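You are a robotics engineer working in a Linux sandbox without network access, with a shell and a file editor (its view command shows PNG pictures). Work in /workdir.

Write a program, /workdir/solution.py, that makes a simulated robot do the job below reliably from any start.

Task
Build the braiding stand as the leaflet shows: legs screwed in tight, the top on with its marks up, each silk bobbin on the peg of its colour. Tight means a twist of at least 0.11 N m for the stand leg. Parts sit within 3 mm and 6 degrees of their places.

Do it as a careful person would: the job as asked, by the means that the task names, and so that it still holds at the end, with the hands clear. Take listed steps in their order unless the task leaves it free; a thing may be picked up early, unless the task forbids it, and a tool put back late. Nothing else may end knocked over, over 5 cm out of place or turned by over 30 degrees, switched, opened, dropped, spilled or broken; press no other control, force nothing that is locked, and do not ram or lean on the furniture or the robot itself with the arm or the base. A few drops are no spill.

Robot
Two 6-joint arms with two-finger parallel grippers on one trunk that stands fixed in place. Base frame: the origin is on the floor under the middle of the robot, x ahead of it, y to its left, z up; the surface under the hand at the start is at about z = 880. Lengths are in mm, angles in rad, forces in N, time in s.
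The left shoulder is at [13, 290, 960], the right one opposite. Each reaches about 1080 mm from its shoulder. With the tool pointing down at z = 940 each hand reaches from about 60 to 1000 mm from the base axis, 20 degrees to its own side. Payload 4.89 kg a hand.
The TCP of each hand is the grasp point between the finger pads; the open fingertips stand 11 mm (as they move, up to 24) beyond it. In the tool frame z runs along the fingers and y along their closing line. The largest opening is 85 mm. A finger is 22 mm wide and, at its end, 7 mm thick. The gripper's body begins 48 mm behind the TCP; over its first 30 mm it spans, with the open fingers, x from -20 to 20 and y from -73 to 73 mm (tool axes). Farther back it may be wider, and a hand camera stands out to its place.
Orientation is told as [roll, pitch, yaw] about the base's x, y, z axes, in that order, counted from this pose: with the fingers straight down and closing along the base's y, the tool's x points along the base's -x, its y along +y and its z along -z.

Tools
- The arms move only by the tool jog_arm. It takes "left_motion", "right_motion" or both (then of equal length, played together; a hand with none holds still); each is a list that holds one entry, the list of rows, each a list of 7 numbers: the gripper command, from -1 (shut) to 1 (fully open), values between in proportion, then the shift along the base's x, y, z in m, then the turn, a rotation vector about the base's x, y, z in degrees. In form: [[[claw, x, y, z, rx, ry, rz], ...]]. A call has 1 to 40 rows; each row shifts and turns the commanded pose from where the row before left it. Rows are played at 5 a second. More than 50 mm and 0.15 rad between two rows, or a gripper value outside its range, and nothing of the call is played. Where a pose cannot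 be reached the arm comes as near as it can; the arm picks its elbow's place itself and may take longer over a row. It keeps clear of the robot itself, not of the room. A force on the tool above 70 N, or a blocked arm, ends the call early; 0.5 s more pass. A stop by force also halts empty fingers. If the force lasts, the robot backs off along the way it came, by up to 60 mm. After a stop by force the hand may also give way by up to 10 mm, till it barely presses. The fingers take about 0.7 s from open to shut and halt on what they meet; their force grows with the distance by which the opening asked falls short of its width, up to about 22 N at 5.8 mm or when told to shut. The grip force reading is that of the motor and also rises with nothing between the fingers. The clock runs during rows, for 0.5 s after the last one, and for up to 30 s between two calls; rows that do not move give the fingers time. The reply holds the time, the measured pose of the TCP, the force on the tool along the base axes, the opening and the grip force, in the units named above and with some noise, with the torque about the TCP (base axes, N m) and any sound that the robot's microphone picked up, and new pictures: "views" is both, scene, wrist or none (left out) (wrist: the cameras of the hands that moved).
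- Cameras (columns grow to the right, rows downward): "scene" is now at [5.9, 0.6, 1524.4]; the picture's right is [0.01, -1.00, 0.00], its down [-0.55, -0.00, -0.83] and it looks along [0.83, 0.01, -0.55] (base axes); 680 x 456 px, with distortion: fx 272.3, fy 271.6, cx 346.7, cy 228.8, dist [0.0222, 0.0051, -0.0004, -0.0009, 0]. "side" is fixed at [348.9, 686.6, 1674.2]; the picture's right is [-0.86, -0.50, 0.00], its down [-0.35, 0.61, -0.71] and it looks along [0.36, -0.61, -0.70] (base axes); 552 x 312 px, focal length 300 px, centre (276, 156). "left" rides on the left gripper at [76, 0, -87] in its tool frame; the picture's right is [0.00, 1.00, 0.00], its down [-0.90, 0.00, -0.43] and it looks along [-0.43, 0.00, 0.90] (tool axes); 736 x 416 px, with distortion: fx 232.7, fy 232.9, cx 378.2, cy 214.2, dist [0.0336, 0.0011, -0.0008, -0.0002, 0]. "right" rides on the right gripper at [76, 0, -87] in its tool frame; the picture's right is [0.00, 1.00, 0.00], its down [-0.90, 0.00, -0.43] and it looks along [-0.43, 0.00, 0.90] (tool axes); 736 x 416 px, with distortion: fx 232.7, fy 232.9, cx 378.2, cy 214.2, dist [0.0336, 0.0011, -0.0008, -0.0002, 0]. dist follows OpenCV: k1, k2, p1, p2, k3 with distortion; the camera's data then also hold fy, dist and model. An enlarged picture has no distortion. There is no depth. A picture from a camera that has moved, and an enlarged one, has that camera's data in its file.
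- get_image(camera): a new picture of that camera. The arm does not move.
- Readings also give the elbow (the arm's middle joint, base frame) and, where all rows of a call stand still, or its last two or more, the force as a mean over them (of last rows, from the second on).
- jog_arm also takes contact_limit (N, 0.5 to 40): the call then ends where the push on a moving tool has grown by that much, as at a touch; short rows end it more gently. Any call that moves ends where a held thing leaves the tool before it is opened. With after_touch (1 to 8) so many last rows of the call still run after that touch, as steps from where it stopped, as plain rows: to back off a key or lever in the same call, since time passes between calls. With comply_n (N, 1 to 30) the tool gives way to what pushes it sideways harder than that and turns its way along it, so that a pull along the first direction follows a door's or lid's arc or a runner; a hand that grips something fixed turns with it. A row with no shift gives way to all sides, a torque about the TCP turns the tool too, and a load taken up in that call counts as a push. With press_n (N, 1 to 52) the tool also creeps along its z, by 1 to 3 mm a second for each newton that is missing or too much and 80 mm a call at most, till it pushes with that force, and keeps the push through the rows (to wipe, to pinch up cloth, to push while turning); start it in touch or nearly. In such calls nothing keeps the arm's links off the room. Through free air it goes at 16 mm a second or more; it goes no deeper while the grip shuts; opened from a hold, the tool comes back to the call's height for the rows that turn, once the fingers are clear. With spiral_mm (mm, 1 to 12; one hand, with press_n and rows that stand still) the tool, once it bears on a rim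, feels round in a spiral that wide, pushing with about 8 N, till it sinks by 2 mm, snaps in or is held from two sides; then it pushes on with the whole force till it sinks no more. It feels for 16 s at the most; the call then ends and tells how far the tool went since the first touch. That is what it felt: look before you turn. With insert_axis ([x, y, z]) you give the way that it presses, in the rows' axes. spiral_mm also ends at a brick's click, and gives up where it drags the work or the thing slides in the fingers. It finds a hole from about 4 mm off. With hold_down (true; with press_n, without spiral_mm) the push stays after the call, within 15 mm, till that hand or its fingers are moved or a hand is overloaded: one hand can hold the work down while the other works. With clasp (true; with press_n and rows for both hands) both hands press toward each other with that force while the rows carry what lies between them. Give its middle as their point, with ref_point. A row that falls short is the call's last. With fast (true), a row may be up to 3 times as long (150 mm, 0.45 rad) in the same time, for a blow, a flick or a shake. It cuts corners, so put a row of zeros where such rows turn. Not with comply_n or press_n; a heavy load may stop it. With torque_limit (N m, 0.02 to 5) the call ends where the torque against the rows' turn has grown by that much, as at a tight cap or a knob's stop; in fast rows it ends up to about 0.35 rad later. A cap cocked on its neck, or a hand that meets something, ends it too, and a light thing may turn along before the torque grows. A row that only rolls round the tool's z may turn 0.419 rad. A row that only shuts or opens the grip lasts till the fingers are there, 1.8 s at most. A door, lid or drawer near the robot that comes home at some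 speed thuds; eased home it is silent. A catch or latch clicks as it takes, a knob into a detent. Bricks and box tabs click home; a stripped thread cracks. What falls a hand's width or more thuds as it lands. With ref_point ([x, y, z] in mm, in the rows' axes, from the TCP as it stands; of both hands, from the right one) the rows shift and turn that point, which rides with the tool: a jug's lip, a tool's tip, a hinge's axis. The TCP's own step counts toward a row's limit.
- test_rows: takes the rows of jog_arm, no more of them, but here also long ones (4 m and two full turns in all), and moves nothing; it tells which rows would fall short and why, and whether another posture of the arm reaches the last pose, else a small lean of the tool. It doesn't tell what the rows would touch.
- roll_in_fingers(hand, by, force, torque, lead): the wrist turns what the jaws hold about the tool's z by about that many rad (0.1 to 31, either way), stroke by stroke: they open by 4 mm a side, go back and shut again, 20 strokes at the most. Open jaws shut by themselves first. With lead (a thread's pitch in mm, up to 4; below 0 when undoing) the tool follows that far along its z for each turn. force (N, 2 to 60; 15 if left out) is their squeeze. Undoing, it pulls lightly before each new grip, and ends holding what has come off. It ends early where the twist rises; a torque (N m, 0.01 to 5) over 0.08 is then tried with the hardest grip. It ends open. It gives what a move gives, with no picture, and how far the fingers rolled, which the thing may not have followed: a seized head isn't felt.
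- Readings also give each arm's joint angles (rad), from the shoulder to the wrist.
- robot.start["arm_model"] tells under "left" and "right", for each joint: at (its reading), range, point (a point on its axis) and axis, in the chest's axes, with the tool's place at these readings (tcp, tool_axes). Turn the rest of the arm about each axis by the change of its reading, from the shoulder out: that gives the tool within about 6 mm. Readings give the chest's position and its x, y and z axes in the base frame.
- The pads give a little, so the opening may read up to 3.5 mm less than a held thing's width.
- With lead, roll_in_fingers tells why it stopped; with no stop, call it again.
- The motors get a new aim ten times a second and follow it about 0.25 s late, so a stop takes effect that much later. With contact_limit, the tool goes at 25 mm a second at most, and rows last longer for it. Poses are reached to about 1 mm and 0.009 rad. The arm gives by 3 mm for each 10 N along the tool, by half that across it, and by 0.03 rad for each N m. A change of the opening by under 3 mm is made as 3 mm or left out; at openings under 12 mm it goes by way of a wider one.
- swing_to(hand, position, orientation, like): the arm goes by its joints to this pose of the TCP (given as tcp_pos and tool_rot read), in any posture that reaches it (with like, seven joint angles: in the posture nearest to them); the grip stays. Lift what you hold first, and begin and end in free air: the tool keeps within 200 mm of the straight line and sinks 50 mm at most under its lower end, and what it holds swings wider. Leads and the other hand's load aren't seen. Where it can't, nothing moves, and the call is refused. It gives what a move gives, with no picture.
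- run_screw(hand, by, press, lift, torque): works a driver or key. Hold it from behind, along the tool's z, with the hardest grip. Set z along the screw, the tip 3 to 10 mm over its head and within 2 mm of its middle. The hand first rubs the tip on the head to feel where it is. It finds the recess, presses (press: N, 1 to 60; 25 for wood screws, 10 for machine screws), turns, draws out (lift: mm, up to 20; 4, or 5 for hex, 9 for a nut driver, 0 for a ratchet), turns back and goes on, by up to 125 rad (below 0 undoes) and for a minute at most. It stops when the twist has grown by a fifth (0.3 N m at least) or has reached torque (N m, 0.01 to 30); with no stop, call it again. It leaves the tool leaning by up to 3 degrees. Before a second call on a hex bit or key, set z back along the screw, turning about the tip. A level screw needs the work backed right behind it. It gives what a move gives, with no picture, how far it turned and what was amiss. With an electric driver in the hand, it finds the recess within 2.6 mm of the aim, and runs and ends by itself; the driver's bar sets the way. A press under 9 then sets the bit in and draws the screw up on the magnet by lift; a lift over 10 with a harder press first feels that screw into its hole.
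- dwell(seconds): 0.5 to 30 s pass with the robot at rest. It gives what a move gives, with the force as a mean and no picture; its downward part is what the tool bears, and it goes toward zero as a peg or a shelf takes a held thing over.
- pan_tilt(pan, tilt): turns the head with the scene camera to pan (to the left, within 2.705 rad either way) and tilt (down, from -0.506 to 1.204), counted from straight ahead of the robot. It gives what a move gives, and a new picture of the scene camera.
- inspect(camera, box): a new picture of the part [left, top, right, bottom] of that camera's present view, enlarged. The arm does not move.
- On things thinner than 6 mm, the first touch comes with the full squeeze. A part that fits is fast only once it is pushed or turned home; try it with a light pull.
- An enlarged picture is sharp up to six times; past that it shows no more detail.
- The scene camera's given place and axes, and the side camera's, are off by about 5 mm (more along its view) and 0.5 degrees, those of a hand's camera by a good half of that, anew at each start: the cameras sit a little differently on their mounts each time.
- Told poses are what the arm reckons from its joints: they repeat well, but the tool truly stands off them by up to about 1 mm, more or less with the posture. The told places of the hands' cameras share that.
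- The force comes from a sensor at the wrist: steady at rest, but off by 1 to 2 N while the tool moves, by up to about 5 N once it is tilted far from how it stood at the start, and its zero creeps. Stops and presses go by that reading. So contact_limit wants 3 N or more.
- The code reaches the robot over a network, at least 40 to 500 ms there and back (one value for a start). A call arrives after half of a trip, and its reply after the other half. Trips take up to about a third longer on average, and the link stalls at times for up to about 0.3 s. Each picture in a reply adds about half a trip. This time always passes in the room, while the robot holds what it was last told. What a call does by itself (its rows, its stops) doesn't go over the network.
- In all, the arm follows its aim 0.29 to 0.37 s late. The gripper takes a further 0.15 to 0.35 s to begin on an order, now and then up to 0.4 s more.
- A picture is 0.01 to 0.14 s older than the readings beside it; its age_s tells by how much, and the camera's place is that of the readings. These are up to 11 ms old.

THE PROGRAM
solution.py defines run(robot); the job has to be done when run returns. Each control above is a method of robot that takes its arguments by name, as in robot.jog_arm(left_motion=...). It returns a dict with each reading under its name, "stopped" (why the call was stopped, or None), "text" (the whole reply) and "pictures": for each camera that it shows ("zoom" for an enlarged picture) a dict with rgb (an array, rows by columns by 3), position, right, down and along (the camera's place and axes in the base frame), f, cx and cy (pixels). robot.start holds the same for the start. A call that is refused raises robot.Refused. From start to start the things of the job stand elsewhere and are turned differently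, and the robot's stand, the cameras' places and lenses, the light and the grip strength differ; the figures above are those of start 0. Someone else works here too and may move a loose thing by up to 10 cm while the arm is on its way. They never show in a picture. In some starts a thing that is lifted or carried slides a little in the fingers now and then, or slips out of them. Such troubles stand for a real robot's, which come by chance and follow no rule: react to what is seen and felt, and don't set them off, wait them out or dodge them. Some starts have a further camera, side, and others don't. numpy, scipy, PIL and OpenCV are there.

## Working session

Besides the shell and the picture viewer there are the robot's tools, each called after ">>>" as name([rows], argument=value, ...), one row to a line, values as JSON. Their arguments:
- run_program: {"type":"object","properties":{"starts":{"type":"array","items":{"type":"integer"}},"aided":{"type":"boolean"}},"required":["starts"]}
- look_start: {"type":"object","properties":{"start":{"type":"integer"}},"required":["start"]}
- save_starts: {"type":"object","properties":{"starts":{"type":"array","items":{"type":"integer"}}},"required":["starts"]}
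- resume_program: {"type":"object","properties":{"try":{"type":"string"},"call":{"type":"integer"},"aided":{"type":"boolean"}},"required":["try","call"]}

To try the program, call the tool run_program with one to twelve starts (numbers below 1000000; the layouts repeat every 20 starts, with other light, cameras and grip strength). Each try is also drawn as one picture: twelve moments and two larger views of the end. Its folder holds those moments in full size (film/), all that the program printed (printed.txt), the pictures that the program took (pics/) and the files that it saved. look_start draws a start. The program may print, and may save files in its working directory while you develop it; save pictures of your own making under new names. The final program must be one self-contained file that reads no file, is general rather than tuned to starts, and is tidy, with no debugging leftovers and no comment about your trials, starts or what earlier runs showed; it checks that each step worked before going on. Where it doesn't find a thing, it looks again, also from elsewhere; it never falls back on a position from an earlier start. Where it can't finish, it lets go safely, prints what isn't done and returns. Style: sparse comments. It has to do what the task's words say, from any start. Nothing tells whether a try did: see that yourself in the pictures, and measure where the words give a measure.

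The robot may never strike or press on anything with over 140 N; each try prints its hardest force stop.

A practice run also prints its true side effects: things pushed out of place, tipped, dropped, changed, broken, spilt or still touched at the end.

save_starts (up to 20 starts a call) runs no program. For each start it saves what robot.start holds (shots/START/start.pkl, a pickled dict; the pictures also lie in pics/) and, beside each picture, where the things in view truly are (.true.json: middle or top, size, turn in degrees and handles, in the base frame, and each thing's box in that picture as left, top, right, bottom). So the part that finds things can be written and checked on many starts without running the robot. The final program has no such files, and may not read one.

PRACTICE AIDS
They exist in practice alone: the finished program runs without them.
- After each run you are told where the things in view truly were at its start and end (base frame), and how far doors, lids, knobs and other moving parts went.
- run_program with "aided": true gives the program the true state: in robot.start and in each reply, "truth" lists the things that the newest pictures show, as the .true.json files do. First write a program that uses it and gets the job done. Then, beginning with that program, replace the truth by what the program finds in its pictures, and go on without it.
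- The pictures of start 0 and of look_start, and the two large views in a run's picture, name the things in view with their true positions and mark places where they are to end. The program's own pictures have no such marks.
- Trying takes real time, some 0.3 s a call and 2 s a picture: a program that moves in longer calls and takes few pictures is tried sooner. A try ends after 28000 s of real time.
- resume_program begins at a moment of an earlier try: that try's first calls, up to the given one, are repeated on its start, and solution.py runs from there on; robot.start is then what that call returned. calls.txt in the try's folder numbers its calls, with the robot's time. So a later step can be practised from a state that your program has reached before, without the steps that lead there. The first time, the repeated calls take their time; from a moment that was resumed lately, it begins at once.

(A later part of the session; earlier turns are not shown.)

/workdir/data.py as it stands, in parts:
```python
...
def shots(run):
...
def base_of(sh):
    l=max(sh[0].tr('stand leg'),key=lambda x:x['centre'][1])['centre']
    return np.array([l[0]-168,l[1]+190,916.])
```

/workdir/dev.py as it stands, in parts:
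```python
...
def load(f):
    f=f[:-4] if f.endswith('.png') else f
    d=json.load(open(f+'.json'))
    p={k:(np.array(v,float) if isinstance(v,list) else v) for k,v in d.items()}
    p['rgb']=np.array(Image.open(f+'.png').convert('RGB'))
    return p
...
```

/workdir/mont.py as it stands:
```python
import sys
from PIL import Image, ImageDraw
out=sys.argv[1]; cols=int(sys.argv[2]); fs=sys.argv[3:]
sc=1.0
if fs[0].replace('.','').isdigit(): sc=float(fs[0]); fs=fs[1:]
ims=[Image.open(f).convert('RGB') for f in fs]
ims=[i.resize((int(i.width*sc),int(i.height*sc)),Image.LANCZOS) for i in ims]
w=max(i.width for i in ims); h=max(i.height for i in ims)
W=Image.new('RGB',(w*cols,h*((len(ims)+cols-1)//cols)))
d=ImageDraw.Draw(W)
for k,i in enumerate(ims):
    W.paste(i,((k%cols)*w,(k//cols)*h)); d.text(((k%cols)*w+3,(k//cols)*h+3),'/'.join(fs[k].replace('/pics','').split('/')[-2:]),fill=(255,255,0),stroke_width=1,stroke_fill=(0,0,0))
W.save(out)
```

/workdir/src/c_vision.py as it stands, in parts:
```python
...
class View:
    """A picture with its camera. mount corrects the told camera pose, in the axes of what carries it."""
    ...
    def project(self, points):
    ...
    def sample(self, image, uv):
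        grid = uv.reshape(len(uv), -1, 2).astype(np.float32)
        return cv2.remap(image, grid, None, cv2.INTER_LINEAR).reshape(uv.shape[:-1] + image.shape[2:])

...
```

View /workdir/v/a.png

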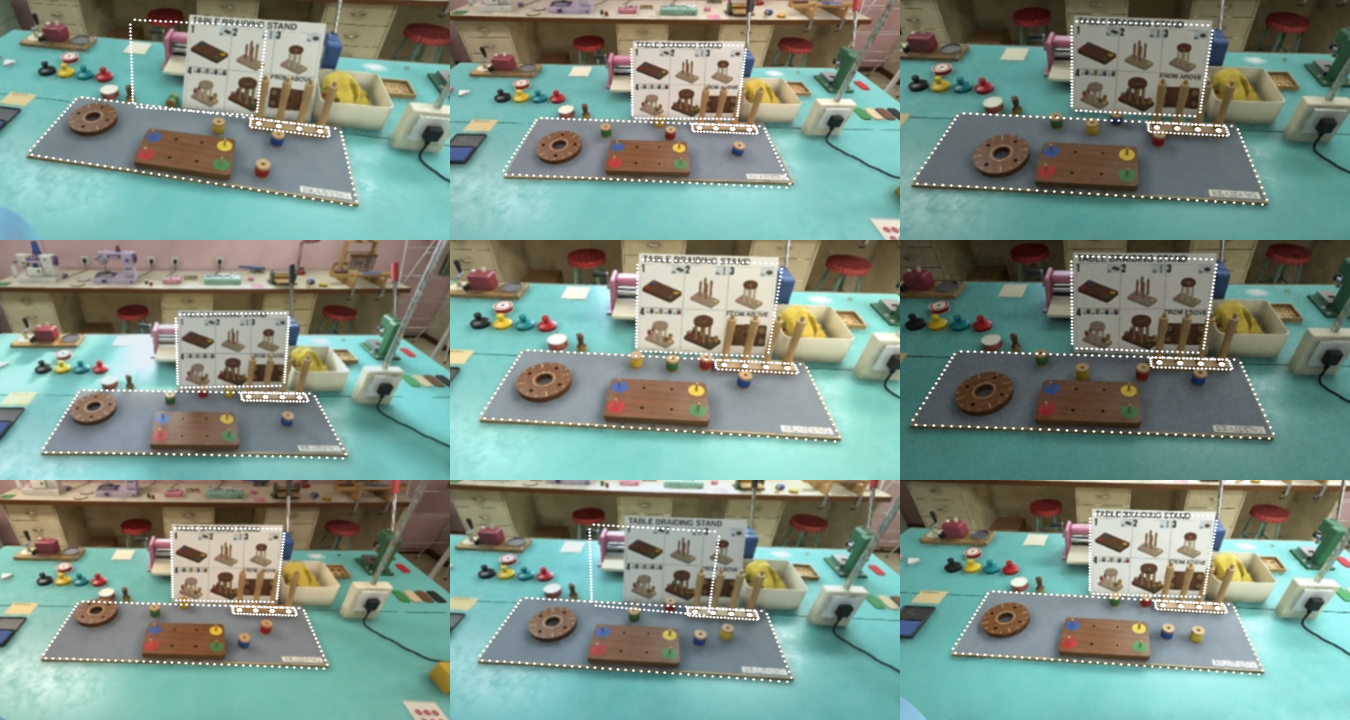

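```bash
cd /workdir && cat > t8.py <<'E'
from t6 import *
M=pickle.load(open('mounts.pkl','rb'))
run='009_start16';sh=shots(run);B=base_of(sh)
ims=[]
for s in [s for s in sh if s.cam=='left' and not s.zoom][-3:]:
    m,t,_=M[run,'left'];v=View(s.pic,m,s.R)
    xs=np.arange(200,460,.6);zs=np.arange(250,-50,-.6)
    P=np.stack(np.broadcast_arrays(xs[None],67,zs[:,None]),-1)+t
    im=np.clip(v.sample(v.image,v.project(P)),0,255).astype(np.uint8)
    for x in range(200,460,20): im[:,int((x-200)/.6),0]=255
    for z in range(-36,250,20): im[int((250-z)/.6),:,0]=255
    ims.append(im)
Image.fromarray(np.hstack(ims)).save('v/a.png')
E
python3 t8.py; python3 mont.py v/b.png 2 2.0 start0/pics/000_side.png
```

```text
(no output)
```

View /workdir/v/a.png

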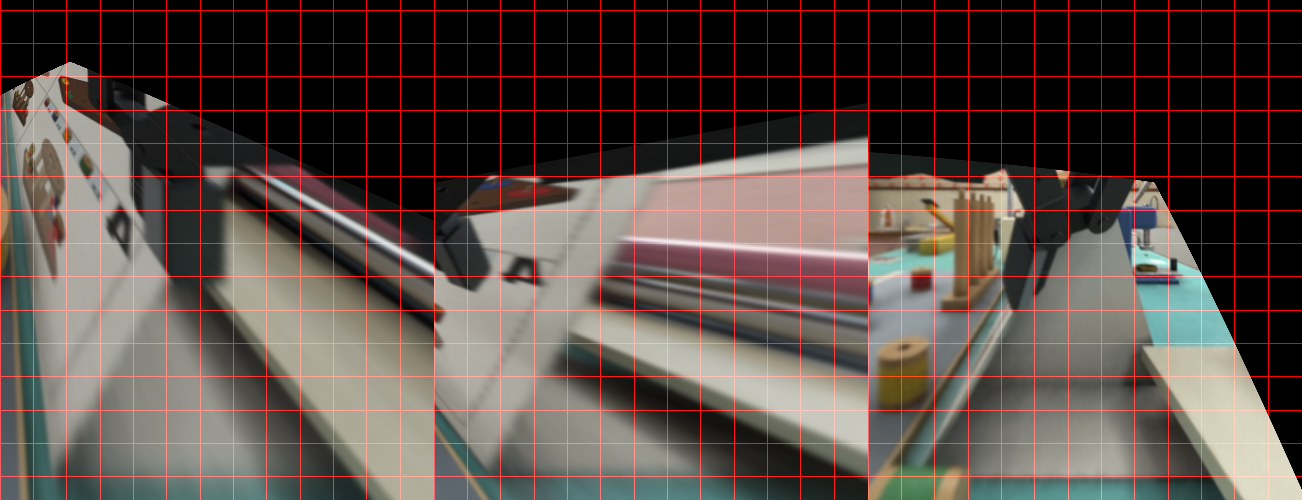

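```bash
cd /workdir && ls && ls src && cat build.sh && cat src/a_geo.py src/b_parts.py
```

```text
__pycache__
build.sh
cols.pkl
data.py
dev.py
lib0.py
main.py
mont.py
mounts.pkl
pics
runs
shots
solution.py
src
start0
t1.py
t2.py
t3.py
t4.py
t5.py
t6.py
t7.py
t8.py
t_core.py
v
a_geo.py
b_parts.py
c_vision.py
cat src/[a-z]_*.py > main.py
"""Builds the braiding stand: four legs, the top, then each bobbin on the peg of its colour.

Lengths are in mm and angles in rad, in the robot's base frame.
"""
import itertools

import cv2
import numpy as np
from scipy.spatial.transform import Rotation

X, Y, Z = np.eye(3)
DOWN = np.diag([-1.0, 1.0, -1.0])


# ---------------------------------------------------------------- geometry

def unit(v):
    return v / np.maximum(np.linalg.norm(v, axis=-1, keepdims=True), 1e-9)


def length(v):
    return np.linalg.norm(v, axis=-1)


def turn(rotvec):
    return Rotation.from_rotvec(rotvec).as_matrix()


def rotvec(R):
    return Rotation.from_matrix(R).as_rotvec()


def swing(a, b):
    """The shortest rotation that takes direction a to direction b."""
    axis = np.cross(a, b)
    return turn(unit(axis) * np.arctan2(length(axis), np.dot(a, b)))


def heading(angle):
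    return np.stack([np.cos(angle), np.sin(angle), np.zeros_like(angle)], -1)


def circle(n):
    return np.arange(n) * 2 * np.pi / n


def wrap(angle, period=2 * np.pi):
    return (angle + period / 2) % period - period / 2


class Pose:
    def __init__(self, t, R=np.eye(3)):
        self.t, self.R = np.array(t, float), np.array(R, float)

    def __call__(self, points):
        return np.asarray(points, float) @ self.R.T + self.t

    def __matmul__(self, other):
        return Pose(self(other.t), self.R @ other.R)

    def __add__(self, shift):
        return Pose(self.t + shift, self.R)

    def inv(self):
        return Pose(-self.R.T @ self.t, self.R.T)

    def local(self, points):
        return (points - self.t) @ self.R

    @property
    def axis(self):
        return self.R[:, 2]

    @property
    def yaw(self):
        return np.arctan2(self.R[1, 0], self.R[0, 0])

    @property
    def tilt(self):
        return np.arccos(np.clip(self.R[2, 2], -1, 1))


def level(t, yaw=0.0):
    return Pose(t, turn(Z * yaw))


# ---------------------------------------------------------------- the parts

# hue and its tolerance in degrees, least and most saturation
COLOURS = {
    'red': (-1, 11, 0.36, 1.1), 'yellow': (49, 9.5, 0.54, 1.1), 'green': (124, 25, 0.23, 1.1),
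    'blue': (221, 14, 0.32, 1.1), 'dark': (23, 7, 0.14, 0.74), 'light': (35.5, 7, 0.2, 0.63),
    'grey': (0, 360, -1, 0.23),
}
CORNERS = np.array([[-1, 1, 0], [1, 1, 0], [1, -1, 0], [-1, -1, 0]], float)
SILKS = ('red', 'blue', 'yellow', 'green')
IS, NOT, AROUND = range(3)


def spiral(n):
    return (np.arange(n) + 0.5) / n, heading(np.arange(n) * 2.39996)


def disc(r0, r1, z, n, centre=0, up=1):
    s, out = spiral(n)
    return out * np.sqrt(r0 ** 2 + s * (r1 ** 2 - r0 ** 2))[:, None] + Z * z + centre, np.tile(Z * up, (n, 1))


def tube(r, z0, z1, n):
    s, out = spiral(n)
    return out * r + Z * (z0 + s * (z1 - z0))[:, None], out


def rim(r, z, gap, n, up=1):
    s, out = spiral(n)
    normals = out * np.sqrt(1 - s ** 2)[:, None] + Z * up * s[:, None]
    return out * r + Z * z + normals * gap, normals


def sheet(half_x, half_y, nx, ny, centre=0):
    points = np.array([[x, y, 0] for x in np.linspace(-half_x, half_x, nx) for y in np.linspace(-half_y, half_y, ny)])
    return points + centre, np.tile(Z, (len(points), 1))


def border(half_x, half_y, nx, ny, centre=0):
    return join(sheet(half_x, half_y, 2, ny, centre), sheet(half_x, half_y, nx, 2, centre))


def ring(r, z, n, centre=0, facing=None):
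    """Points and tangents of a circle; with an eye point, only the arc that faces it."""
    out = heading(circle(n))
    points = out * r + Z * z + centre
    keep = np.ones(n, bool) if facing is None else (unit(facing - points) * out).sum(1) > 0.08
    return points[keep], np.cross(Z, out)[keep]


def line(a, b, n):
    return np.linspace(a, b, n), np.tile(unit(np.subtract(b, a)), (n, 1))


def flanks(eye, r, z0, z1, n):
    spread = np.arccos(min(1, r / max(length(eye[:2]), 1e-6)))
    sides = heading(np.arctan2(eye[1], eye[0]) + np.array([-spread, spread])) * r
    return join(*(line(side + Z * z0, side + Z * z1, n) for side in sides))


def rectangle(half_x, half_y, nx, ny, centre=0, corner=15):
    return join(*(line(s * half_x * X - (half_y - corner) * Y + centre, s * half_x * X + (half_y - corner) * Y + centre, ny)
                  for s in (-1, 1)),
                *(line(s * half_y * Y - (half_x - corner) * X + centre, s * half_y * Y + (half_x - corner) * X + centre, nx)
                  for s in (-1, 1)))


def join(*pieces):
    return tuple(np.concatenate(column) for column in zip(*pieces))


def balls(points, radius):
    return np.c_[points, np.full(len(points), radius)]


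class Part:
    """skin: what colour shows where. outline: the edges seen from an eye point.
    solids: boxes (centre, three half sizes) and cylinders (centre, radius and half height)."""
    pose = None
    fixed = False
    marks = []
    middle = np.zeros(3)

    @property
    def centre(self):
        return self.pose(self.middle)

    def obstacles(self):
        return [(self.pose @ Pose(centre), np.array(half, float)) for centre, half in self.solids]


class Base(Part):
    name, colour, radius = 'base', 'dark', 110
    thickness = 24
    holes = CORNERS * 37
    pegs = dict(zip(SILKS, CORNERS * [36, 102, 0]))
    skin = [('dark', IS, *join(sheet(64, 66, 4, 4), sheet(66, 122, 2, 7), sheet(6, 124, 2, 7))),
            ('dark', NOT, *border(84, 144, 5, 9)),
            *((colour, IS, *disc(11, 20, 0, 14, peg)) for colour, peg in pegs.items())]
    solids = [([0, 0, -12], [70, 130, 12]), *((peg + Z * 13, [4, 13]) for peg in pegs.values())]

    def outline(self, eye):
        return join(rectangle(70, 130, 15, 30), *(ring(4.1, 0.2, 14, hole) for hole in self.holes),
                    *(ring(21, 0.2, 40, peg) for peg in self.pegs.values()))


class Board(Part):
    name, colour, radius = 'board', 'grey', 450
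    thickness = 12
    rack = np.array([100.0, -280, 18])
    slots = rack + np.outer([90, 30, -30, -90], Y)
    skin = [('grey', IS, *border(134, 426, 7, 18)), ('grey', NOT, *border(154, 446, 7, 18)),
            ('light', IS, *sheet(15, 108, 2, 8, rack))]
    solids = [([0, 0, -6], [148, 440, 6]), (rack - Z * 9, [22, 115, 9])]

    def outline(self, eye):
        return join(rectangle(146, 438, 15, 40), rectangle(22, 115, 4, 20, self.rack, 6),
                    *(ring(4.5, 0, 12, slot) for slot in self.slots))


class Leaflet(Part):
    """A tent card; its origin is the middle of its front foot."""
    name, colour, radius = 'leaflet', 'grey', 250
    face = Pose([48, 0, 132.5], turn(-Y * 1.224))
    back = Pose([144, 0, 132.5], turn(Y * 1.224))
    skin = [('grey', IS, face(border(134, 203, 9, 12)[0]), np.tile(face.axis, (42, 1))),
            ('grey', NOT, face(sheet(120, 220, 12, 2)[0]), np.tile(face.axis, (24, 1)))]

    def outline(self, eye):
        points, tangents = rectangle(141, 210, 25, 25)
        return self.face(points), tangents @ self.face.R.T

    def obstacles(self):
        return [(self.pose @ side @ Pose(-Z * 1.5), np.array([141, 210, 1.5])) for side in (self.face, self.back)] + [
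            (self.pose @ Pose([96, 0, 60]), np.array([52, 205, 60.0]))]


class Leg(Part):
    """Its origin is the middle of the foot: the stud lies below, the tenon ends 166 above."""
    name, colour, radius = 'leg', 'light', 100
    middle = Z * 80.0
    skin = [('light', IS, *tube(10, 3, 147, 70)),
            ('light', IS, *join(tube(4, 153, 165, 10), disc(0, 10, 150, 8), tube(11, 135, 149, 10))),
            ('light', AROUND, *tube(16, 10, 150, 110)),
            ('light', AROUND, *join(rim(12, 0, 5, 40, -1), tube(11, 159, 166, 12), rim(5, 166, 5, 16)))]
    solids = [(Z * 75, [12, 75]), (Z * 78, [5, 88])]
    balls = np.r_[balls(np.outer(np.linspace(10, 140, 10), Z), 13), balls([Z * 161, Z * -5], 5)]

    def outline(self, eye):
        pieces = [flanks(eye, 12, 1, 16, 8), flanks(eye, 10.6, 32, 88, 12), flanks(eye, 12, 103, 149, 14),
                  flanks(eye, 5, 152, 163, 4), ring(12, 0, 40, facing=eye if eye[2] > 0 else None),
                  ring(12, 150, 40, facing=eye if eye[2] < 150 else None)]
        return join(*pieces)


class Top(Part):
    """Its origin is the middle of the marked face."""
    name, colour, radius = 'top', 'dark', 85
    middle = Z * -9.0
    skin = [('dark', IS, *join(disc(33, 44, 0, 20), disc(60, 72, 0, 40))),
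            ('dark', NOT, *disc(0, 9, -9, 8)),
            ('dark', AROUND, *join(rim(74, 0, 5, 70), rim(74, -18, 5, 70, -1), tube(79, -18, 0, 30)))]
    marks = [('pale', IS, np.concatenate([heading(circle(4)) * r for r in (55, 58, 61, 67)]), np.tile(Z, (16, 1))),
             ('hole', IS, *join(*(disc(0, 4, 0, 5, hole) for hole in Base.holes)))]
    solids = [(middle, [74, 9])]
    balls = np.r_[balls(heading(circle(28)) * 65 + middle, 9.5), balls(heading(circle(14)) * 42 + middle, 9.5)]

    def outline(self, eye):
        return join(ring(74, 0, 72), ring(21.9, 0, 30), ring(74, -18, 72, facing=eye),
                    *(ring(5.4, 0, 16, hole) for hole in Base.holes))


class Bobbin(Part):
    radius = 32
    solids = [([0, 0, 0], [18, 20])]
    balls = np.r_[balls([heading(a) * 11 + Z * z for a in circle(8) for z in (-13, 13)], 7), balls([[0, 0, 0]], 18)]

    def __init__(self, colour):
        self.name, self.colour = colour + ' bobbin', colour
        self.skin = [(colour, IS, *tube(18, -11, 11, 60)),
                     ('light', IS, *join(tube(18, 14, 19, 20), tube(18, -19, -14, 20),
                                         disc(7, 17, 20, 16), disc(7, 17, -20, 16, up=-1))),
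                     (colour + ' light', AROUND, *join(tube(22, -20, 20, 50), rim(18, 20, 4, 40), rim(18, -20, 4, 40, -1)))]

    def outline(self, eye):
        pieces = [flanks(eye, 18, -18, 18, 10), ring(18, 12.5, 40, facing=eye), ring(18, -12.5, 40, facing=eye)]
        for end in (-1, 1):
            if eye[2] * end > 20 + 0.15 * length(eye):
                pieces += [ring(17.9, 20 * end, 40), ring(5.4, 20 * end, 16)]
            else:
                pieces.append(ring(17.9, 20 * end, 40, facing=eye))
        return join(*pieces)
```

```bash
cd /workdir && cat src/c_vision.py && cat data.py && cat t6.py
```

```text
# ---------------------------------------------------------------- seeing

class View:
    """A picture with its camera. mount corrects the told camera pose, in the axes of what carries it."""

    def __init__(self, picture, mount, carrier=np.eye(3)):
        self.image = cv2.GaussianBlur(picture['rgb'].astype(np.float32), (0, 0), 0.8)
        self.size = np.array(self.image.shape[1::-1])
        self.told = Pose(picture['position'], np.transpose([picture[k] for k in ('right', 'down', 'along')]))
        self.focal = np.array([picture['f'], picture.get('fy', picture['f'])])
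        self.middle = np.array([picture['cx'], picture['cy']])
        self.dist = picture.get('dist')
        self.carrier = carrier
        self.clear = np.ones(self.image.shape[:2], np.float32)
        self.maps = {}
        self.correct(mount)

    def correct(self, mount):
        self.eye = Pose(self.told.t + self.carrier @ mount[:3], turn(self.carrier @ mount[3:]) @ self.told.R)

    def project(self, points):
        local = self.eye.local(points)
        xy = np.clip(local[..., :2] / np.maximum(local[..., 2:], 1), -4, 4)
        if self.dist is not None:
            k1, k2, p1, p2, k3 = self.dist
            x, y = xy[..., 0], xy[..., 1]
            r2 = x * x + y * y
            radial = 1 + r2 * (k1 + r2 * (k2 + r2 * k3))
            xy = np.stack([x * radial + 2 * p1 * x * y + p2 * (r2 + 2 * x * x),
                           y * radial + 2 * p2 * x * y + p1 * (r2 + 2 * y * y)], -1)
        return xy * self.focal + self.middle

    def sample(self, image, uv):
        grid = uv.reshape(len(uv), -1, 2).astype(np.float32)
        return cv2.remap(image, grid, None, cv2.INTER_LINEAR).reshape(uv.shape[:-1] + image.shape[2:])

    def hide(self, spheres):
        """Leaves out what these spheres cover."""
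        depth = self.eye.local(spheres[:, :3])[:, 2]
        for centre, radius in zip(spheres[depth > 25, :3], spheres[depth > 25, 3]):
            across = swing(Z, unit(centre - self.eye.t))
            edge = self.project(centre + radius * heading(circle(12)) @ across.T)
            cv2.fillConvexPoly(self.clear, np.round(edge).astype(np.int32), 0)

    def colour(self, name):
        """How much each pixel looks like the named material, from 0 to 1."""
        if 'hsv' not in self.maps:
            self.maps['hsv'] = cv2.split(cv2.cvtColor(self.image, cv2.COLOR_RGB2HSV))
        if name not in self.maps:
            hue, saturation, value = self.maps['hsv']
            if ' ' in name:
                share = np.maximum(*map(self.colour, name.split()))
            elif name in ('hole', 'pale'):
                wood = self.colour('dark')
                around = cv2.blur(value * wood, (61, 61)) / (cv2.blur(wood, (61, 61)) + 1e-3) + 1
                share = (0.85 - value / around) * 4 if name == 'hole' else (value / around - 1.04) * 6
            else:
                centre, tolerance, least, most = COLOURS[name]
                share = np.minimum((tolerance - np.abs(wrap(hue - centre, 360))) / 3,
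                                   np.minimum(saturation - least, most - saturation) / 0.06)
                share = np.minimum(share + 0.5, (value - 15) / 15)
            self.maps[name] = np.clip(share, 0, 1).astype(np.float32)
        return self.maps[name]

    def edges(self, points, tangents, reach):
        """Looks across an expected outline for edges within reach (mm).
        Gives the pixels per mm of shift, the offsets, their weights and which points are in sight."""
        uv = self.project(points)
        jacobian = np.stack([self.project(points + 0.1 * axis) - uv for axis in np.eye(3)], -1) * 10
        along = unit((jacobian @ tangents[..., None])[..., 0])
        across = along[:, ::-1] * [1, -1]
        gain = (across[:, None] @ jacobian)[:, 0]
        span = np.maximum(reach * length(gain), 2.5)
        steps = np.linspace(-1, 1, 25)
        probes = uv[:, None] + (steps * span[:, None])[..., None] * across[:, None]
        gap = np.maximum(1, span / 12)[:, None, None] * across[:, None]
        contrast = length(sum(self.sample(self.image, probes + gap + k * along[:, None])
                              - self.sample(self.image, probes - gap + k * along[:, None]) for k in (-1.5, 0, 1.5)) / 3)
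        before, here, after = contrast[:, :-2], contrast[:, 1:-1], contrast[:, 2:]
        peaks = here * (here > before) * (here >= after)
        best = np.arange(len(uv)), (np.sqrt(peaks) * np.exp(-steps[1:-1] ** 2)).argmax(1)
        fraction = 0.5 * (before - after)[best] / np.minimum((before - 2 * here + after)[best], -1e-3)
        offset = (steps[1:-1][best[1]] + np.clip(fraction, -1, 1) / 12) * span
        seen = self.sample(self.clear, probes[:, ::12]).min(1) > 0.99
        weight = seen * np.clip((peaks[best] - 4) / 12, 0, 1) / (1 + (3 * offset / span) ** 2) ** 2
        return gain, offset, weight, seen


def likeness(views, part, t, R, skin=None):
    """How well the colours agree with the part at each of many poses: about 0.9 if so, 0.5 if out of sight."""
    skin = skin or part.skin
    total = 0
    for colour, mode, points, normals in skin:
        placed = t[:, None] + points @ R.transpose(0, 2, 1)
        agreed = sighted = doubt = 0
        for view in views:
            eye = np.einsum('nji,nj->ni', R, view.eye.t - t)
            facing = (eye @ normals.T - (points * normals).sum(1)) / length(eye - part.middle)[:, None]
            weight = np.abs(facing) < 0.25 if mode == AROUND else np.clip(5 * facing - 0.4, 0, 1)
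            uv = view.project(placed)
            hit = view.sample(view.colour(colour), uv)
            seen = weight * view.sample(view.clear, uv)
            agreed = agreed + (seen * (hit if mode == IS else 1 - hit)).sum(1)
            sighted = sighted + seen.sum(1)
            doubt = np.maximum(doubt, 0.06 * weight.sum(1) + 0.1)
        total = total + np.log(0.08 + 0.92 * (agreed + 0.5 * doubt) / (sighted + doubt))
    return np.exp(total / len(skin))


def nudged(pose, frame, change):
    """The pose after shifts and turns that are given in the axes of frame and about its origin."""
    R = turn(change[..., 3:] @ frame.R.T)
    return frame.t + change[..., :3] @ frame.R.T + R @ (pose.t - frame.t), R @ pose.R


def match_colours(views, part, guess, spread, frame):
    """An evolutionary search around the guess for the pose whose colours fit best."""
    rng = np.random.default_rng(0)
    trials = rng.normal(size=(300, 6))
    trials[0] = 0
    for step in 0.6 * 0.62 ** np.arange(8):
        fitness = likeness(views, part, *nudged(guess, frame, trials * spread)) - 0.002 * (trials ** 2).sum(1)
        best = trials[np.argsort(-fitness)[:10]]
        trials = np.r_[best, np.repeat(best, 10, 0) + step * rng.normal(size=(100, 6))]
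    return best[0] * spread


def match_edges(views, part, guess, spread, frame, change, reaches, mount=None, mount_spread=0):
    """Fits the outline to the pictures; a mount that is given is fitted with it, in place.
    Gives the change of pose and how well it is borne out by edges, from 0 to 1."""
    x = np.r_[change, np.zeros(6)]
    prior = 1 / (np.r_[spread, np.zeros(6) + mount_spread] + 1e-6) ** 2
    first_mount = None if mount is None else mount.copy()
    for reach in np.repeat(reaches, 2):
        pose = Pose(*nudged(guess, frame, x[:6]))
        H, b, sighted, agreed = np.diag(prior), -prior * x, 0, 0
        for view in views:
            points, tangents = part.outline(pose.local(view.eye.t))
            points = pose(points)
            gain, offset, weight, seen = view.edges(points, tangents @ pose.R.T, reach)
            A = np.c_[gain @ frame.R, np.cross(points - frame(x[:3]), gain) @ frame.R,
                      -gain @ view.carrier, -np.cross(points - view.eye.t, gain) @ view.carrier]
            sighted, agreed = sighted + seen.sum(), agreed + (weight > 0.15).sum()
            weight = weight / (1 + (0.2 * length(gain)) ** 2)
            H, b = H + A.T @ (A * weight[:, None]), b + A.T @ (weight * offset)
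        x += np.linalg.solve(H, b)
        if mount is not None:
            mount[:] = first_mount + x[6:]
            for view in views:
                view.correct(mount)
    return x[:6], min(1, 0.55 + agreed / max(sighted, 1)) * min(1, sighted / 30)


def spread(shift, height, tilt=0.0, yaw=0.0):
    return np.array([shift, shift, height, tilt, tilt, yaw])


def locate(views, part, guess, spread, frame=None):
    """The part's pose near a guess, with a score from 0 to 1."""
    frame = frame or Pose(guess(part.middle))
    change = match_colours(views, part, guess, spread, frame)
    change, support = match_edges(views, part, guess, spread, frame, change, (4, 2.5, 1.5, 0.8))
    pose = Pose(*nudged(guess, frame, change))
    if part.marks:
        turned = pose.R @ turn(np.outer(np.radians(np.arange(-45, 45)), Z))
        scores = likeness(views, part, np.tile(pose.t, (len(turned), 1)), turned, part.marks)
        guess = Pose(pose.t, turned[scores.argmax()])
        change, support = match_edges(views, part, guess, spread, frame, np.zeros(6), (2, 1.2, 0.8))
        pose = Pose(*nudged(guess, frame, change))
    return pose, support * likeness(views, part, pose.t[None], pose.R[None])[0]


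def detect(view, part, rests, step, count=3):
    """Rough poses anywhere in the picture. A rest is a rotation and the height of the part's middle."""
    grid = np.mgrid[290:1020:step, -700:850:step, 0:1].reshape(3, -1).T.astype(float)
    uv = view.project(grid + Z * rests[0][1])
    grid = grid[((uv > -40) & (uv < view.size + 40)).all(1)]
    if not len(grid):
        return []
    scale = view.focal[0] / length(grid.mean(0) + Z * rests[0][1] - view.eye.t)
    box = 2 * int(scale * min(part.radius, 60) / 2) + 1
    nearby = cv2.blur(view.colour(part.colour), (box, box))
    found = []
    for R, height in rests:
        spots = grid + Z * height
        amount = view.sample(nearby, view.project(spots))
        spots = spots[np.argsort(-amount)[:min(2500, (amount > 0.12).sum())]]
        if len(spots):
            origins = spots - R @ part.middle
            scores = likeness([view], part, origins, np.broadcast_to(R, (len(spots), 3, 3)))
            found += [(scores[i], Pose(origins[i], R)) for i in np.argsort(-scores)[:40]]
    poses = []
    for score, pose in sorted(found, key=lambda item: -item[0]):
        if all(length(pose(part.middle) - other(part.middle)) > 2.5 * step for other in poses):
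            poses.append(pose)
            if len(poses) == count:
                break
    return poses
import pickle,glob,os,numpy as np
from PIL import Image
from scipy.spatial.transform import Rotation as Rot
np.set_printoptions(precision=2,suppress=True,linewidth=200)
R0=np.diag([-1.,1.,-1.])
RUNS=['007_start2','007_start5','007_start14']+['009_start%d'%s for s in (0,4,9,10,11,12,13,15,16,19)]
class Shot:
    @property
    def pic(s):
        return dict(s.meta,rgb=np.array(Image.open(s.file).convert('RGB')))
    def tr(s,name):
        return [x for x in s.truth if x['name']==name]
def shots(run):
    d='/workdir/runs/'+run
    log=pickle.load(open(d+'/log.pkl','rb'))
    files=[f for f in sorted(glob.glob(d+'/pics/*.png')) if not os.path.basename(f).startswith('000')]
    out=[];last=None;k=0
    for e in log:
        r=e['reply']
        if 'left_tcp_pos' in r: last=r
        for name,meta in r.get('pictures',{}).items():
            s=Shot();s.file=files[k];k+=1;assert s.file.endswith(name+'.png'),(s.file,name)
            s.meta=meta;s.zoom=name=='zoom';s.cam=e['kw']['camera'] if s.zoom else name;s.n=e['n'];s.truth=r.get('truth') or [];s.run=run
            s.tcp=s.R=None
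            if s.cam in('left','right'):
                s.tcp=np.array(last[s.cam+'_tcp_pos']);s.R=Rot.from_euler('xyz',last[s.cam+'_tool_rot']).as_matrix()@R0;s.width=last[s.cam+'_grip_width']
            out.append(s)
    return out
def base_of(sh):
    l=max(sh[0].tr('stand leg'),key=lambda x:x['centre'][1])['centre']
    return np.array([l[0]-168,l[1]+190,916.])
from data import *
from main import *
import time
def draw(v,part,pose,im=None):
    im=np.clip(v.image,0,255).astype(np.uint8) if im is None else im
    P,T=part.outline(pose.local(v.eye.t))
    for u in v.project(pose(P)): cv2.circle(im,tuple(np.round(u*16).astype(int).tolist()),12,(255,255,255),-1,cv2.LINE_AA,4)
    return im
LIE=turn(Y*np.pi/2)
if __name__=='__main__':
  for run in RUNS:
    sh=shots(run);B=base_of(sh);t0=time.time()
    full=View(sh[0].pic,np.zeros(6));tiles=[View(s.pic,np.zeros(6)) for s in sh[1:4]]
    def best(part,views,rests,step,sp,count=2):
        c=[locate(v,part,p,sp) for v in views for p in detect(v,part,rests,step,count)]
        c.sort(key=lambda x:-x[1]);p=c[0][0]
        o=[x[1] for x in c if length(x[0].t-p.t)>25]
        return p,c[0][1],max(o+[0])
    p,q,q2=best(Base(),[full],[(turn(Z*a),916) for a in circle(24)],14,spread(10,2,0,.15))
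    print(run,'base',p.t-B,'%.1f q %.2f %.2f t %.1f'%(np.degrees(p.yaw),q,q2,time.time()-t0),end='')
    p,q=max((locate(v,Base(),p,spread(5,2,0,.05)) for v in tiles),key=lambda x:x[1]);d=p.t-B;print(' ->',d,'%.2f'%q);t0=time.time()
    bp,q=locate(full,Board(),p@Pose([50,30,-24]),spread(60,2,0,.08));print('   board',bp.t-B-d-[68,0,-24],'%.1f q %.2f'%(np.degrees(bp.yaw),q),end='')
    lp,q=locate(full,Leaflet(),bp@Pose([170,-100,-12]),np.array([20,60,1,0,0,.05]));print(' leaflet',lp.t-B-d-[232,-143,-36],'%.1f q %.2f t %.1f'%(np.degrees(lp.yaw),q,time.time()-t0));t0=time.time()
    t=sh[0].tr('round stand top')[0]
    p,q,q2=best(Top(),tiles,[(np.eye(3),901+d[2])],10,spread(6,2,0,.5));print('   top',p.t-d-t['centre']-Z*9,'%.1f q %.2f %.2f t %.1f'%(wrap(np.degrees(p.yaw)-t['yaw'],90),q,q2,time.time()-t0));t0=time.time()
    print('   bob',end=' ')
    for c in SILKS:
        p,q,q2=best(Bobbin(c),tiles,[(np.eye(3),912+d[2])]+[(turn(Z*a)@LIE,905+d[2]) for a in circle(12)[:6]],8,spread(5,5,.1,.2))
        t=min(sh[0].tr('silk bobbin'),key=lambda t:length(t['centre']-p.t))
        print(np.round(p.t-d-t['centre']).astype(int),'%d/%d %.2f %.2f'%(np.degrees(p.tilt),t['tilt'],q,q2),end=' | ')
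    print('t %.1f'%(time.time()-t0));print('   legs',end=' ')
    for s in Board.slots:
        p,q=max((locate(v,Leg(),bp@Pose(s),spread(6,2)) for v in tiles),key=lambda x:x[1]);print(np.round(p.t-d-B-[68,0,-24]-s).astype(int),'%.2f'%q,end=' | ')
    print()
```

```bash
cd /workdir && cat solution.py
```

```text
import numpy as np, cv2, pickle
from scipy.spatial.transform import Rotation as Rot
np.set_printoptions(precision=2,suppress=True,linewidth=200)
R0=np.diag([-1.,1.,-1.])
def ori(yaw=0,pitch=0,roll=0):
    return Rot.from_euler('xyz',[roll,pitch,yaw],degrees=True).as_matrix()@R0
class Arm:
    def __init__(s,robot,name,st):
        s.robot=robot;s.name=name;s.claw=1.0;s.take(st);s.cp=s.pos.copy();s.cR=s.R.copy()
    def take(s,r):
        n=s.name;s.r=r
        s.pos=np.array(r[n+'_tcp_pos'],float);s.R=Rot.from_euler('xyz',r[n+'_tool_rot']).as_matrix()@R0
        s.force=np.array(r[n+'_force']);s.torque=np.array(r[n+'_torque']);s.width=r[n+'_grip_width'];s.gf=r[n+'_grip_force']
        return r
    def jog(s,rows,**kw):
        r=s.take(s.robot.jog_arm(**{s.name+'_motion':[[[float(x) for x in r] for r in rows]]},**kw))
        for w in rows:
            s.cp=s.cp+np.array(w[1:4])*1000;s.cR=Rot.from_rotvec(w[4:],degrees=True).as_matrix()@s.cR
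        if np.linalg.norm(s.cp-s.pos)>1.8 or r['stopped'] or set(kw)-{'views'}: s.sync()
        return r
    def sync(s):
        s.cp=s.pos.copy();s.cR=s.R.copy()
    def roll(s,**kw):
        r=s.take(s.robot.roll_in_fingers(hand=s.name,**kw));s.sync();s.claw=s.width/42.5-1;return r
    def go(s,p,R=None,step=40,hold=0,**kw):
        d=np.array(p,float)-s.cp
        rv=np.zeros(3) if R is None else Rot.from_matrix(R@s.cR.T).as_rotvec(degrees=True)
        n=max(1,int(np.ceil(max(np.linalg.norm(d)/step,np.linalg.norm(rv)/8))))
        rows=[[s.claw,*(d/n/1000),*(rv/n)]]*n+[[s.claw,0,0,0,0,0,0]]*hold
        while len(rows)>40:
            s.jog(rows[:40]);rows=rows[40:]
        return s.jog(rows,**kw)
    def grip(s,w,**kw):
        s.claw=max(-1,min(1,w/42.5-1))
        return s.jog([[s.claw,0,0,0,0,0,0]]*3,**kw)
    def show(s,tag=''):
        ex=[l for l in s.r['text'].split('\n') if not l.startswith(('left_','right_','chest','head','clock','left joints','right joints'))]
        print(tag,s.r.get('clock'),s.pos,s.r[s.name+'_tool_rot'],'F',s.force,'T',s.torque,'w',s.width,s.gf,'stop',s.r['stopped'],ex)
def zoom_at(robot,cam,pic,P,half):
    d=np.array(P,float)-pic['position'];z=d@pic['along']
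    u=pic['cx']+pic['f']*(d@pic['right'])/z;v=pic['cy']+pic['f']*(d@pic['down'])/z
    H,W=pic['rgb'].shape[:2]
    h=max(half*pic['f']/z,H/12);w=h*W/H
    u=min(max(u,w),W-w);v=min(max(v,h),H-h)
    return robot.inspect(camera=cam,box=[int(u-w),int(v-h),int(u+w),int(v+h)])
def tr(r,name):
    t=r.get('truth');t=t['things'] if isinstance(t,dict) else t
    return [(x['centre'],x['yaw'],x['tilt'],x['foot_top_z']) for x in t if x['name']==name]
import time
def lean(az,tilt,flip=False):
    Rz=Rot.from_euler('z',az-180,degrees=True).as_matrix()
    R=Rz@ori(pitch=-tilt)
    return R@np.diag([-1,-1,1]) if flip else R
class Logged:
    def __init__(s,robot):
        s.robot=robot;s.start=robot.start;s.Refused=robot.Refused;s.log=[];s.clock=0;s.n=0
    def __getattr__(s,name):
        def call(**kw):
            t=time.time();r=getattr(s.robot,name)(**kw);dt=time.time()-t
            c=r.get('clock',s.clock);s.n+=1
            s.log.append(dict(n=s.n,name=name,kw=kw,real=dt,sim=c-s.clock,at=t,reply={k:(v if k!='pictures' else {a:{x:y for x,y in b.items() if x!='rgb'} for a,b in v.items()}) for k,v in r.items()}))
            s.clock=c
            pickle.dump(s.log,open('log.pkl','wb'))
            return r
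        return call
def run(robot):
    robot=Logged(robot);st=robot.start;t0=time.time()
    L=Arm(robot,'left',st);A=Arm(robot,'right',st)
    import sys;sys.stdout=open('out.txt','w',buffering=1)
    CAM=np.array([76,0,-87.]);AIM=np.array([-0.17,0,0.985])
    L.go([330,520,1200],ori());A.go([330,-520,1200],ori())
    r=robot.get_image(camera='scene');sc=r['pictures']['scene']
    B=np.array(max(tr(r,'stand leg'),key=lambda l:l[0][1])[0])-[168,-190,0];B[2]=916
    top=tr(r,'round stand top')[0];bobs=tr(r,'silk bobbin')
    for dy in (300,0,-300): zoom_at(robot,'scene',sc,B+[100,dy,30],170)
    def view(H,p,R,tg,half,**kw):
        r=H.go(p,R,views='wrist',**kw);zoom_at(robot,H.name,r['pictures'][H.name],tg,half)
    def aim(H,P,R,D,half): view(H,P-R@(CAM+D*AIM),R,P,half)
    for H,sg in ((L,1),(A,-1)):
        aim(H,B,lean(180,15),260,100)
        aim(H,B,lean(sg*90,-25)if 0 else ori(yaw=-sg*100,pitch=25),230,130)
        aim(H,B,ori(yaw=sg*30,pitch=0),230,130)
        if H is L:
            T=np.array(top[0]);T[2]=910
            aim(H,T,ori(),220,90)
            g=T+[0,46.5,4.5];L.claw=72/42.5-1
            view(L,g+[0,0,30],ori(),T,90)
            L.go(g,step=5,contact_limit=6,views='wrist');L.show('down')
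            L.grip(0);L.show('top grip');print(tr(robot.get_image(camera='left'),'round stand top'))
            view(L,g+[0,0,40],ori(),T+[0,0,40],90,step=15);L.show('top up');print(tr(L.r,'round stand top'))
            view(L,g+[-30,0,180],ori(yaw=-35),T+[-30,0,180],90);L.show('top up');print(tr(L.r,'round stand top'))
            L.go(g+[0,0,10],ori());L.go(g+[0,0,-4],step=4,contact_limit=5);L.show('put');L.grip(72);L.go(L.pos+[0,0,60])
            ly=[b for b in bobs if b[2]>45]
            if ly:
                P=np.array(ly[0][0]);print(ly)
                aim(L,P+[0,20,0],ori(),260,50);aim(L,P,lean(170,35),200,40);aim(L,P,lean(60,35),200,40)
                L.go(L.pos+[0,0,100])
            L.go([330,520,1200],ori())
    A.claw=54/42.5-1
    up=[np.array(b[0]) for b in bobs if b[2]<45]
    b=min(up,key=lambda p:p[0]-B[0]+0.3*abs(p[1]-B[1]+200));print('bob',b-B)
    R=lean(180 if b[1]-B[1]<-150 else -160,22)
    g=np.array([b[0],b[1],924.])
    A.go(g+[-30,0,200],R) if b[0]-B[0]<90 else A.go(g+[-60,0,200],R)
    view(A,g+[-5,0,55],R,b,45)
    view(A,g,R,b,35,step=15);A.show('down')
    A.grip(0);A.show('bob grip')
    view(A,g+[0,0,65],R,b+[0,0,65],35,step=20);A.show();print(tr(A.r,'silk bobbin'))
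    R2=lean(-110,22);p=B+[-36,-102,32]
    view(A,p+[0,0,42],R2,p,45);print(tr(A.r,'silk bobbin'))
    view(A,p+[0,0,31],R2,p,45);print(tr(A.r,'silk bobbin'))
    A.go(p+[0,0,-4],step=5,contact_limit=4,views='wrist');A.show('peg');print(tr(A.r,'silk bobbin'))
    A.grip(54);view(A,p+[0,0,55],R2,p,45);print(tr(A.r,'silk bobbin'))
    A.claw=44/42.5-1
    A.go(B+[0,-150,230],ori())
    leg=B+[168,-190,0]
    view(A,leg+[0,0,195],ori(),leg+[0,0,80],60)
    A.go(leg+[0,0,129],step=25,views='wrist');A.grip(0);A.show('grip')
    view(A,leg+[0,0,185],ori(),leg+[0,0,140],70,step=25)
    k=int(top[1])%4
    A.go(leg+[[-10,0,185],[-70,0,185],[-130,150,185],[-140,-60,185]][k])
    A.jog([[0.3,0,0,0,0,0,0]]+[[0.3,0,0.003,0,0,0,0]]*3+[[0.3,0,0,0.03,0,0,0]]*3);A.claw=.3;A.show('drop')
    aim(A,B+[50,-150,0],ori(),380,200);print(tr(A.r,'stand leg'))
    A.go([330,-520,1200],ori())
    for dy in (0,-300): r=zoom_at(robot,'scene',sc,B+[100,dy,30],170)
    print(tr(r,'stand leg'))
    print('real',time.time()-t0)
```

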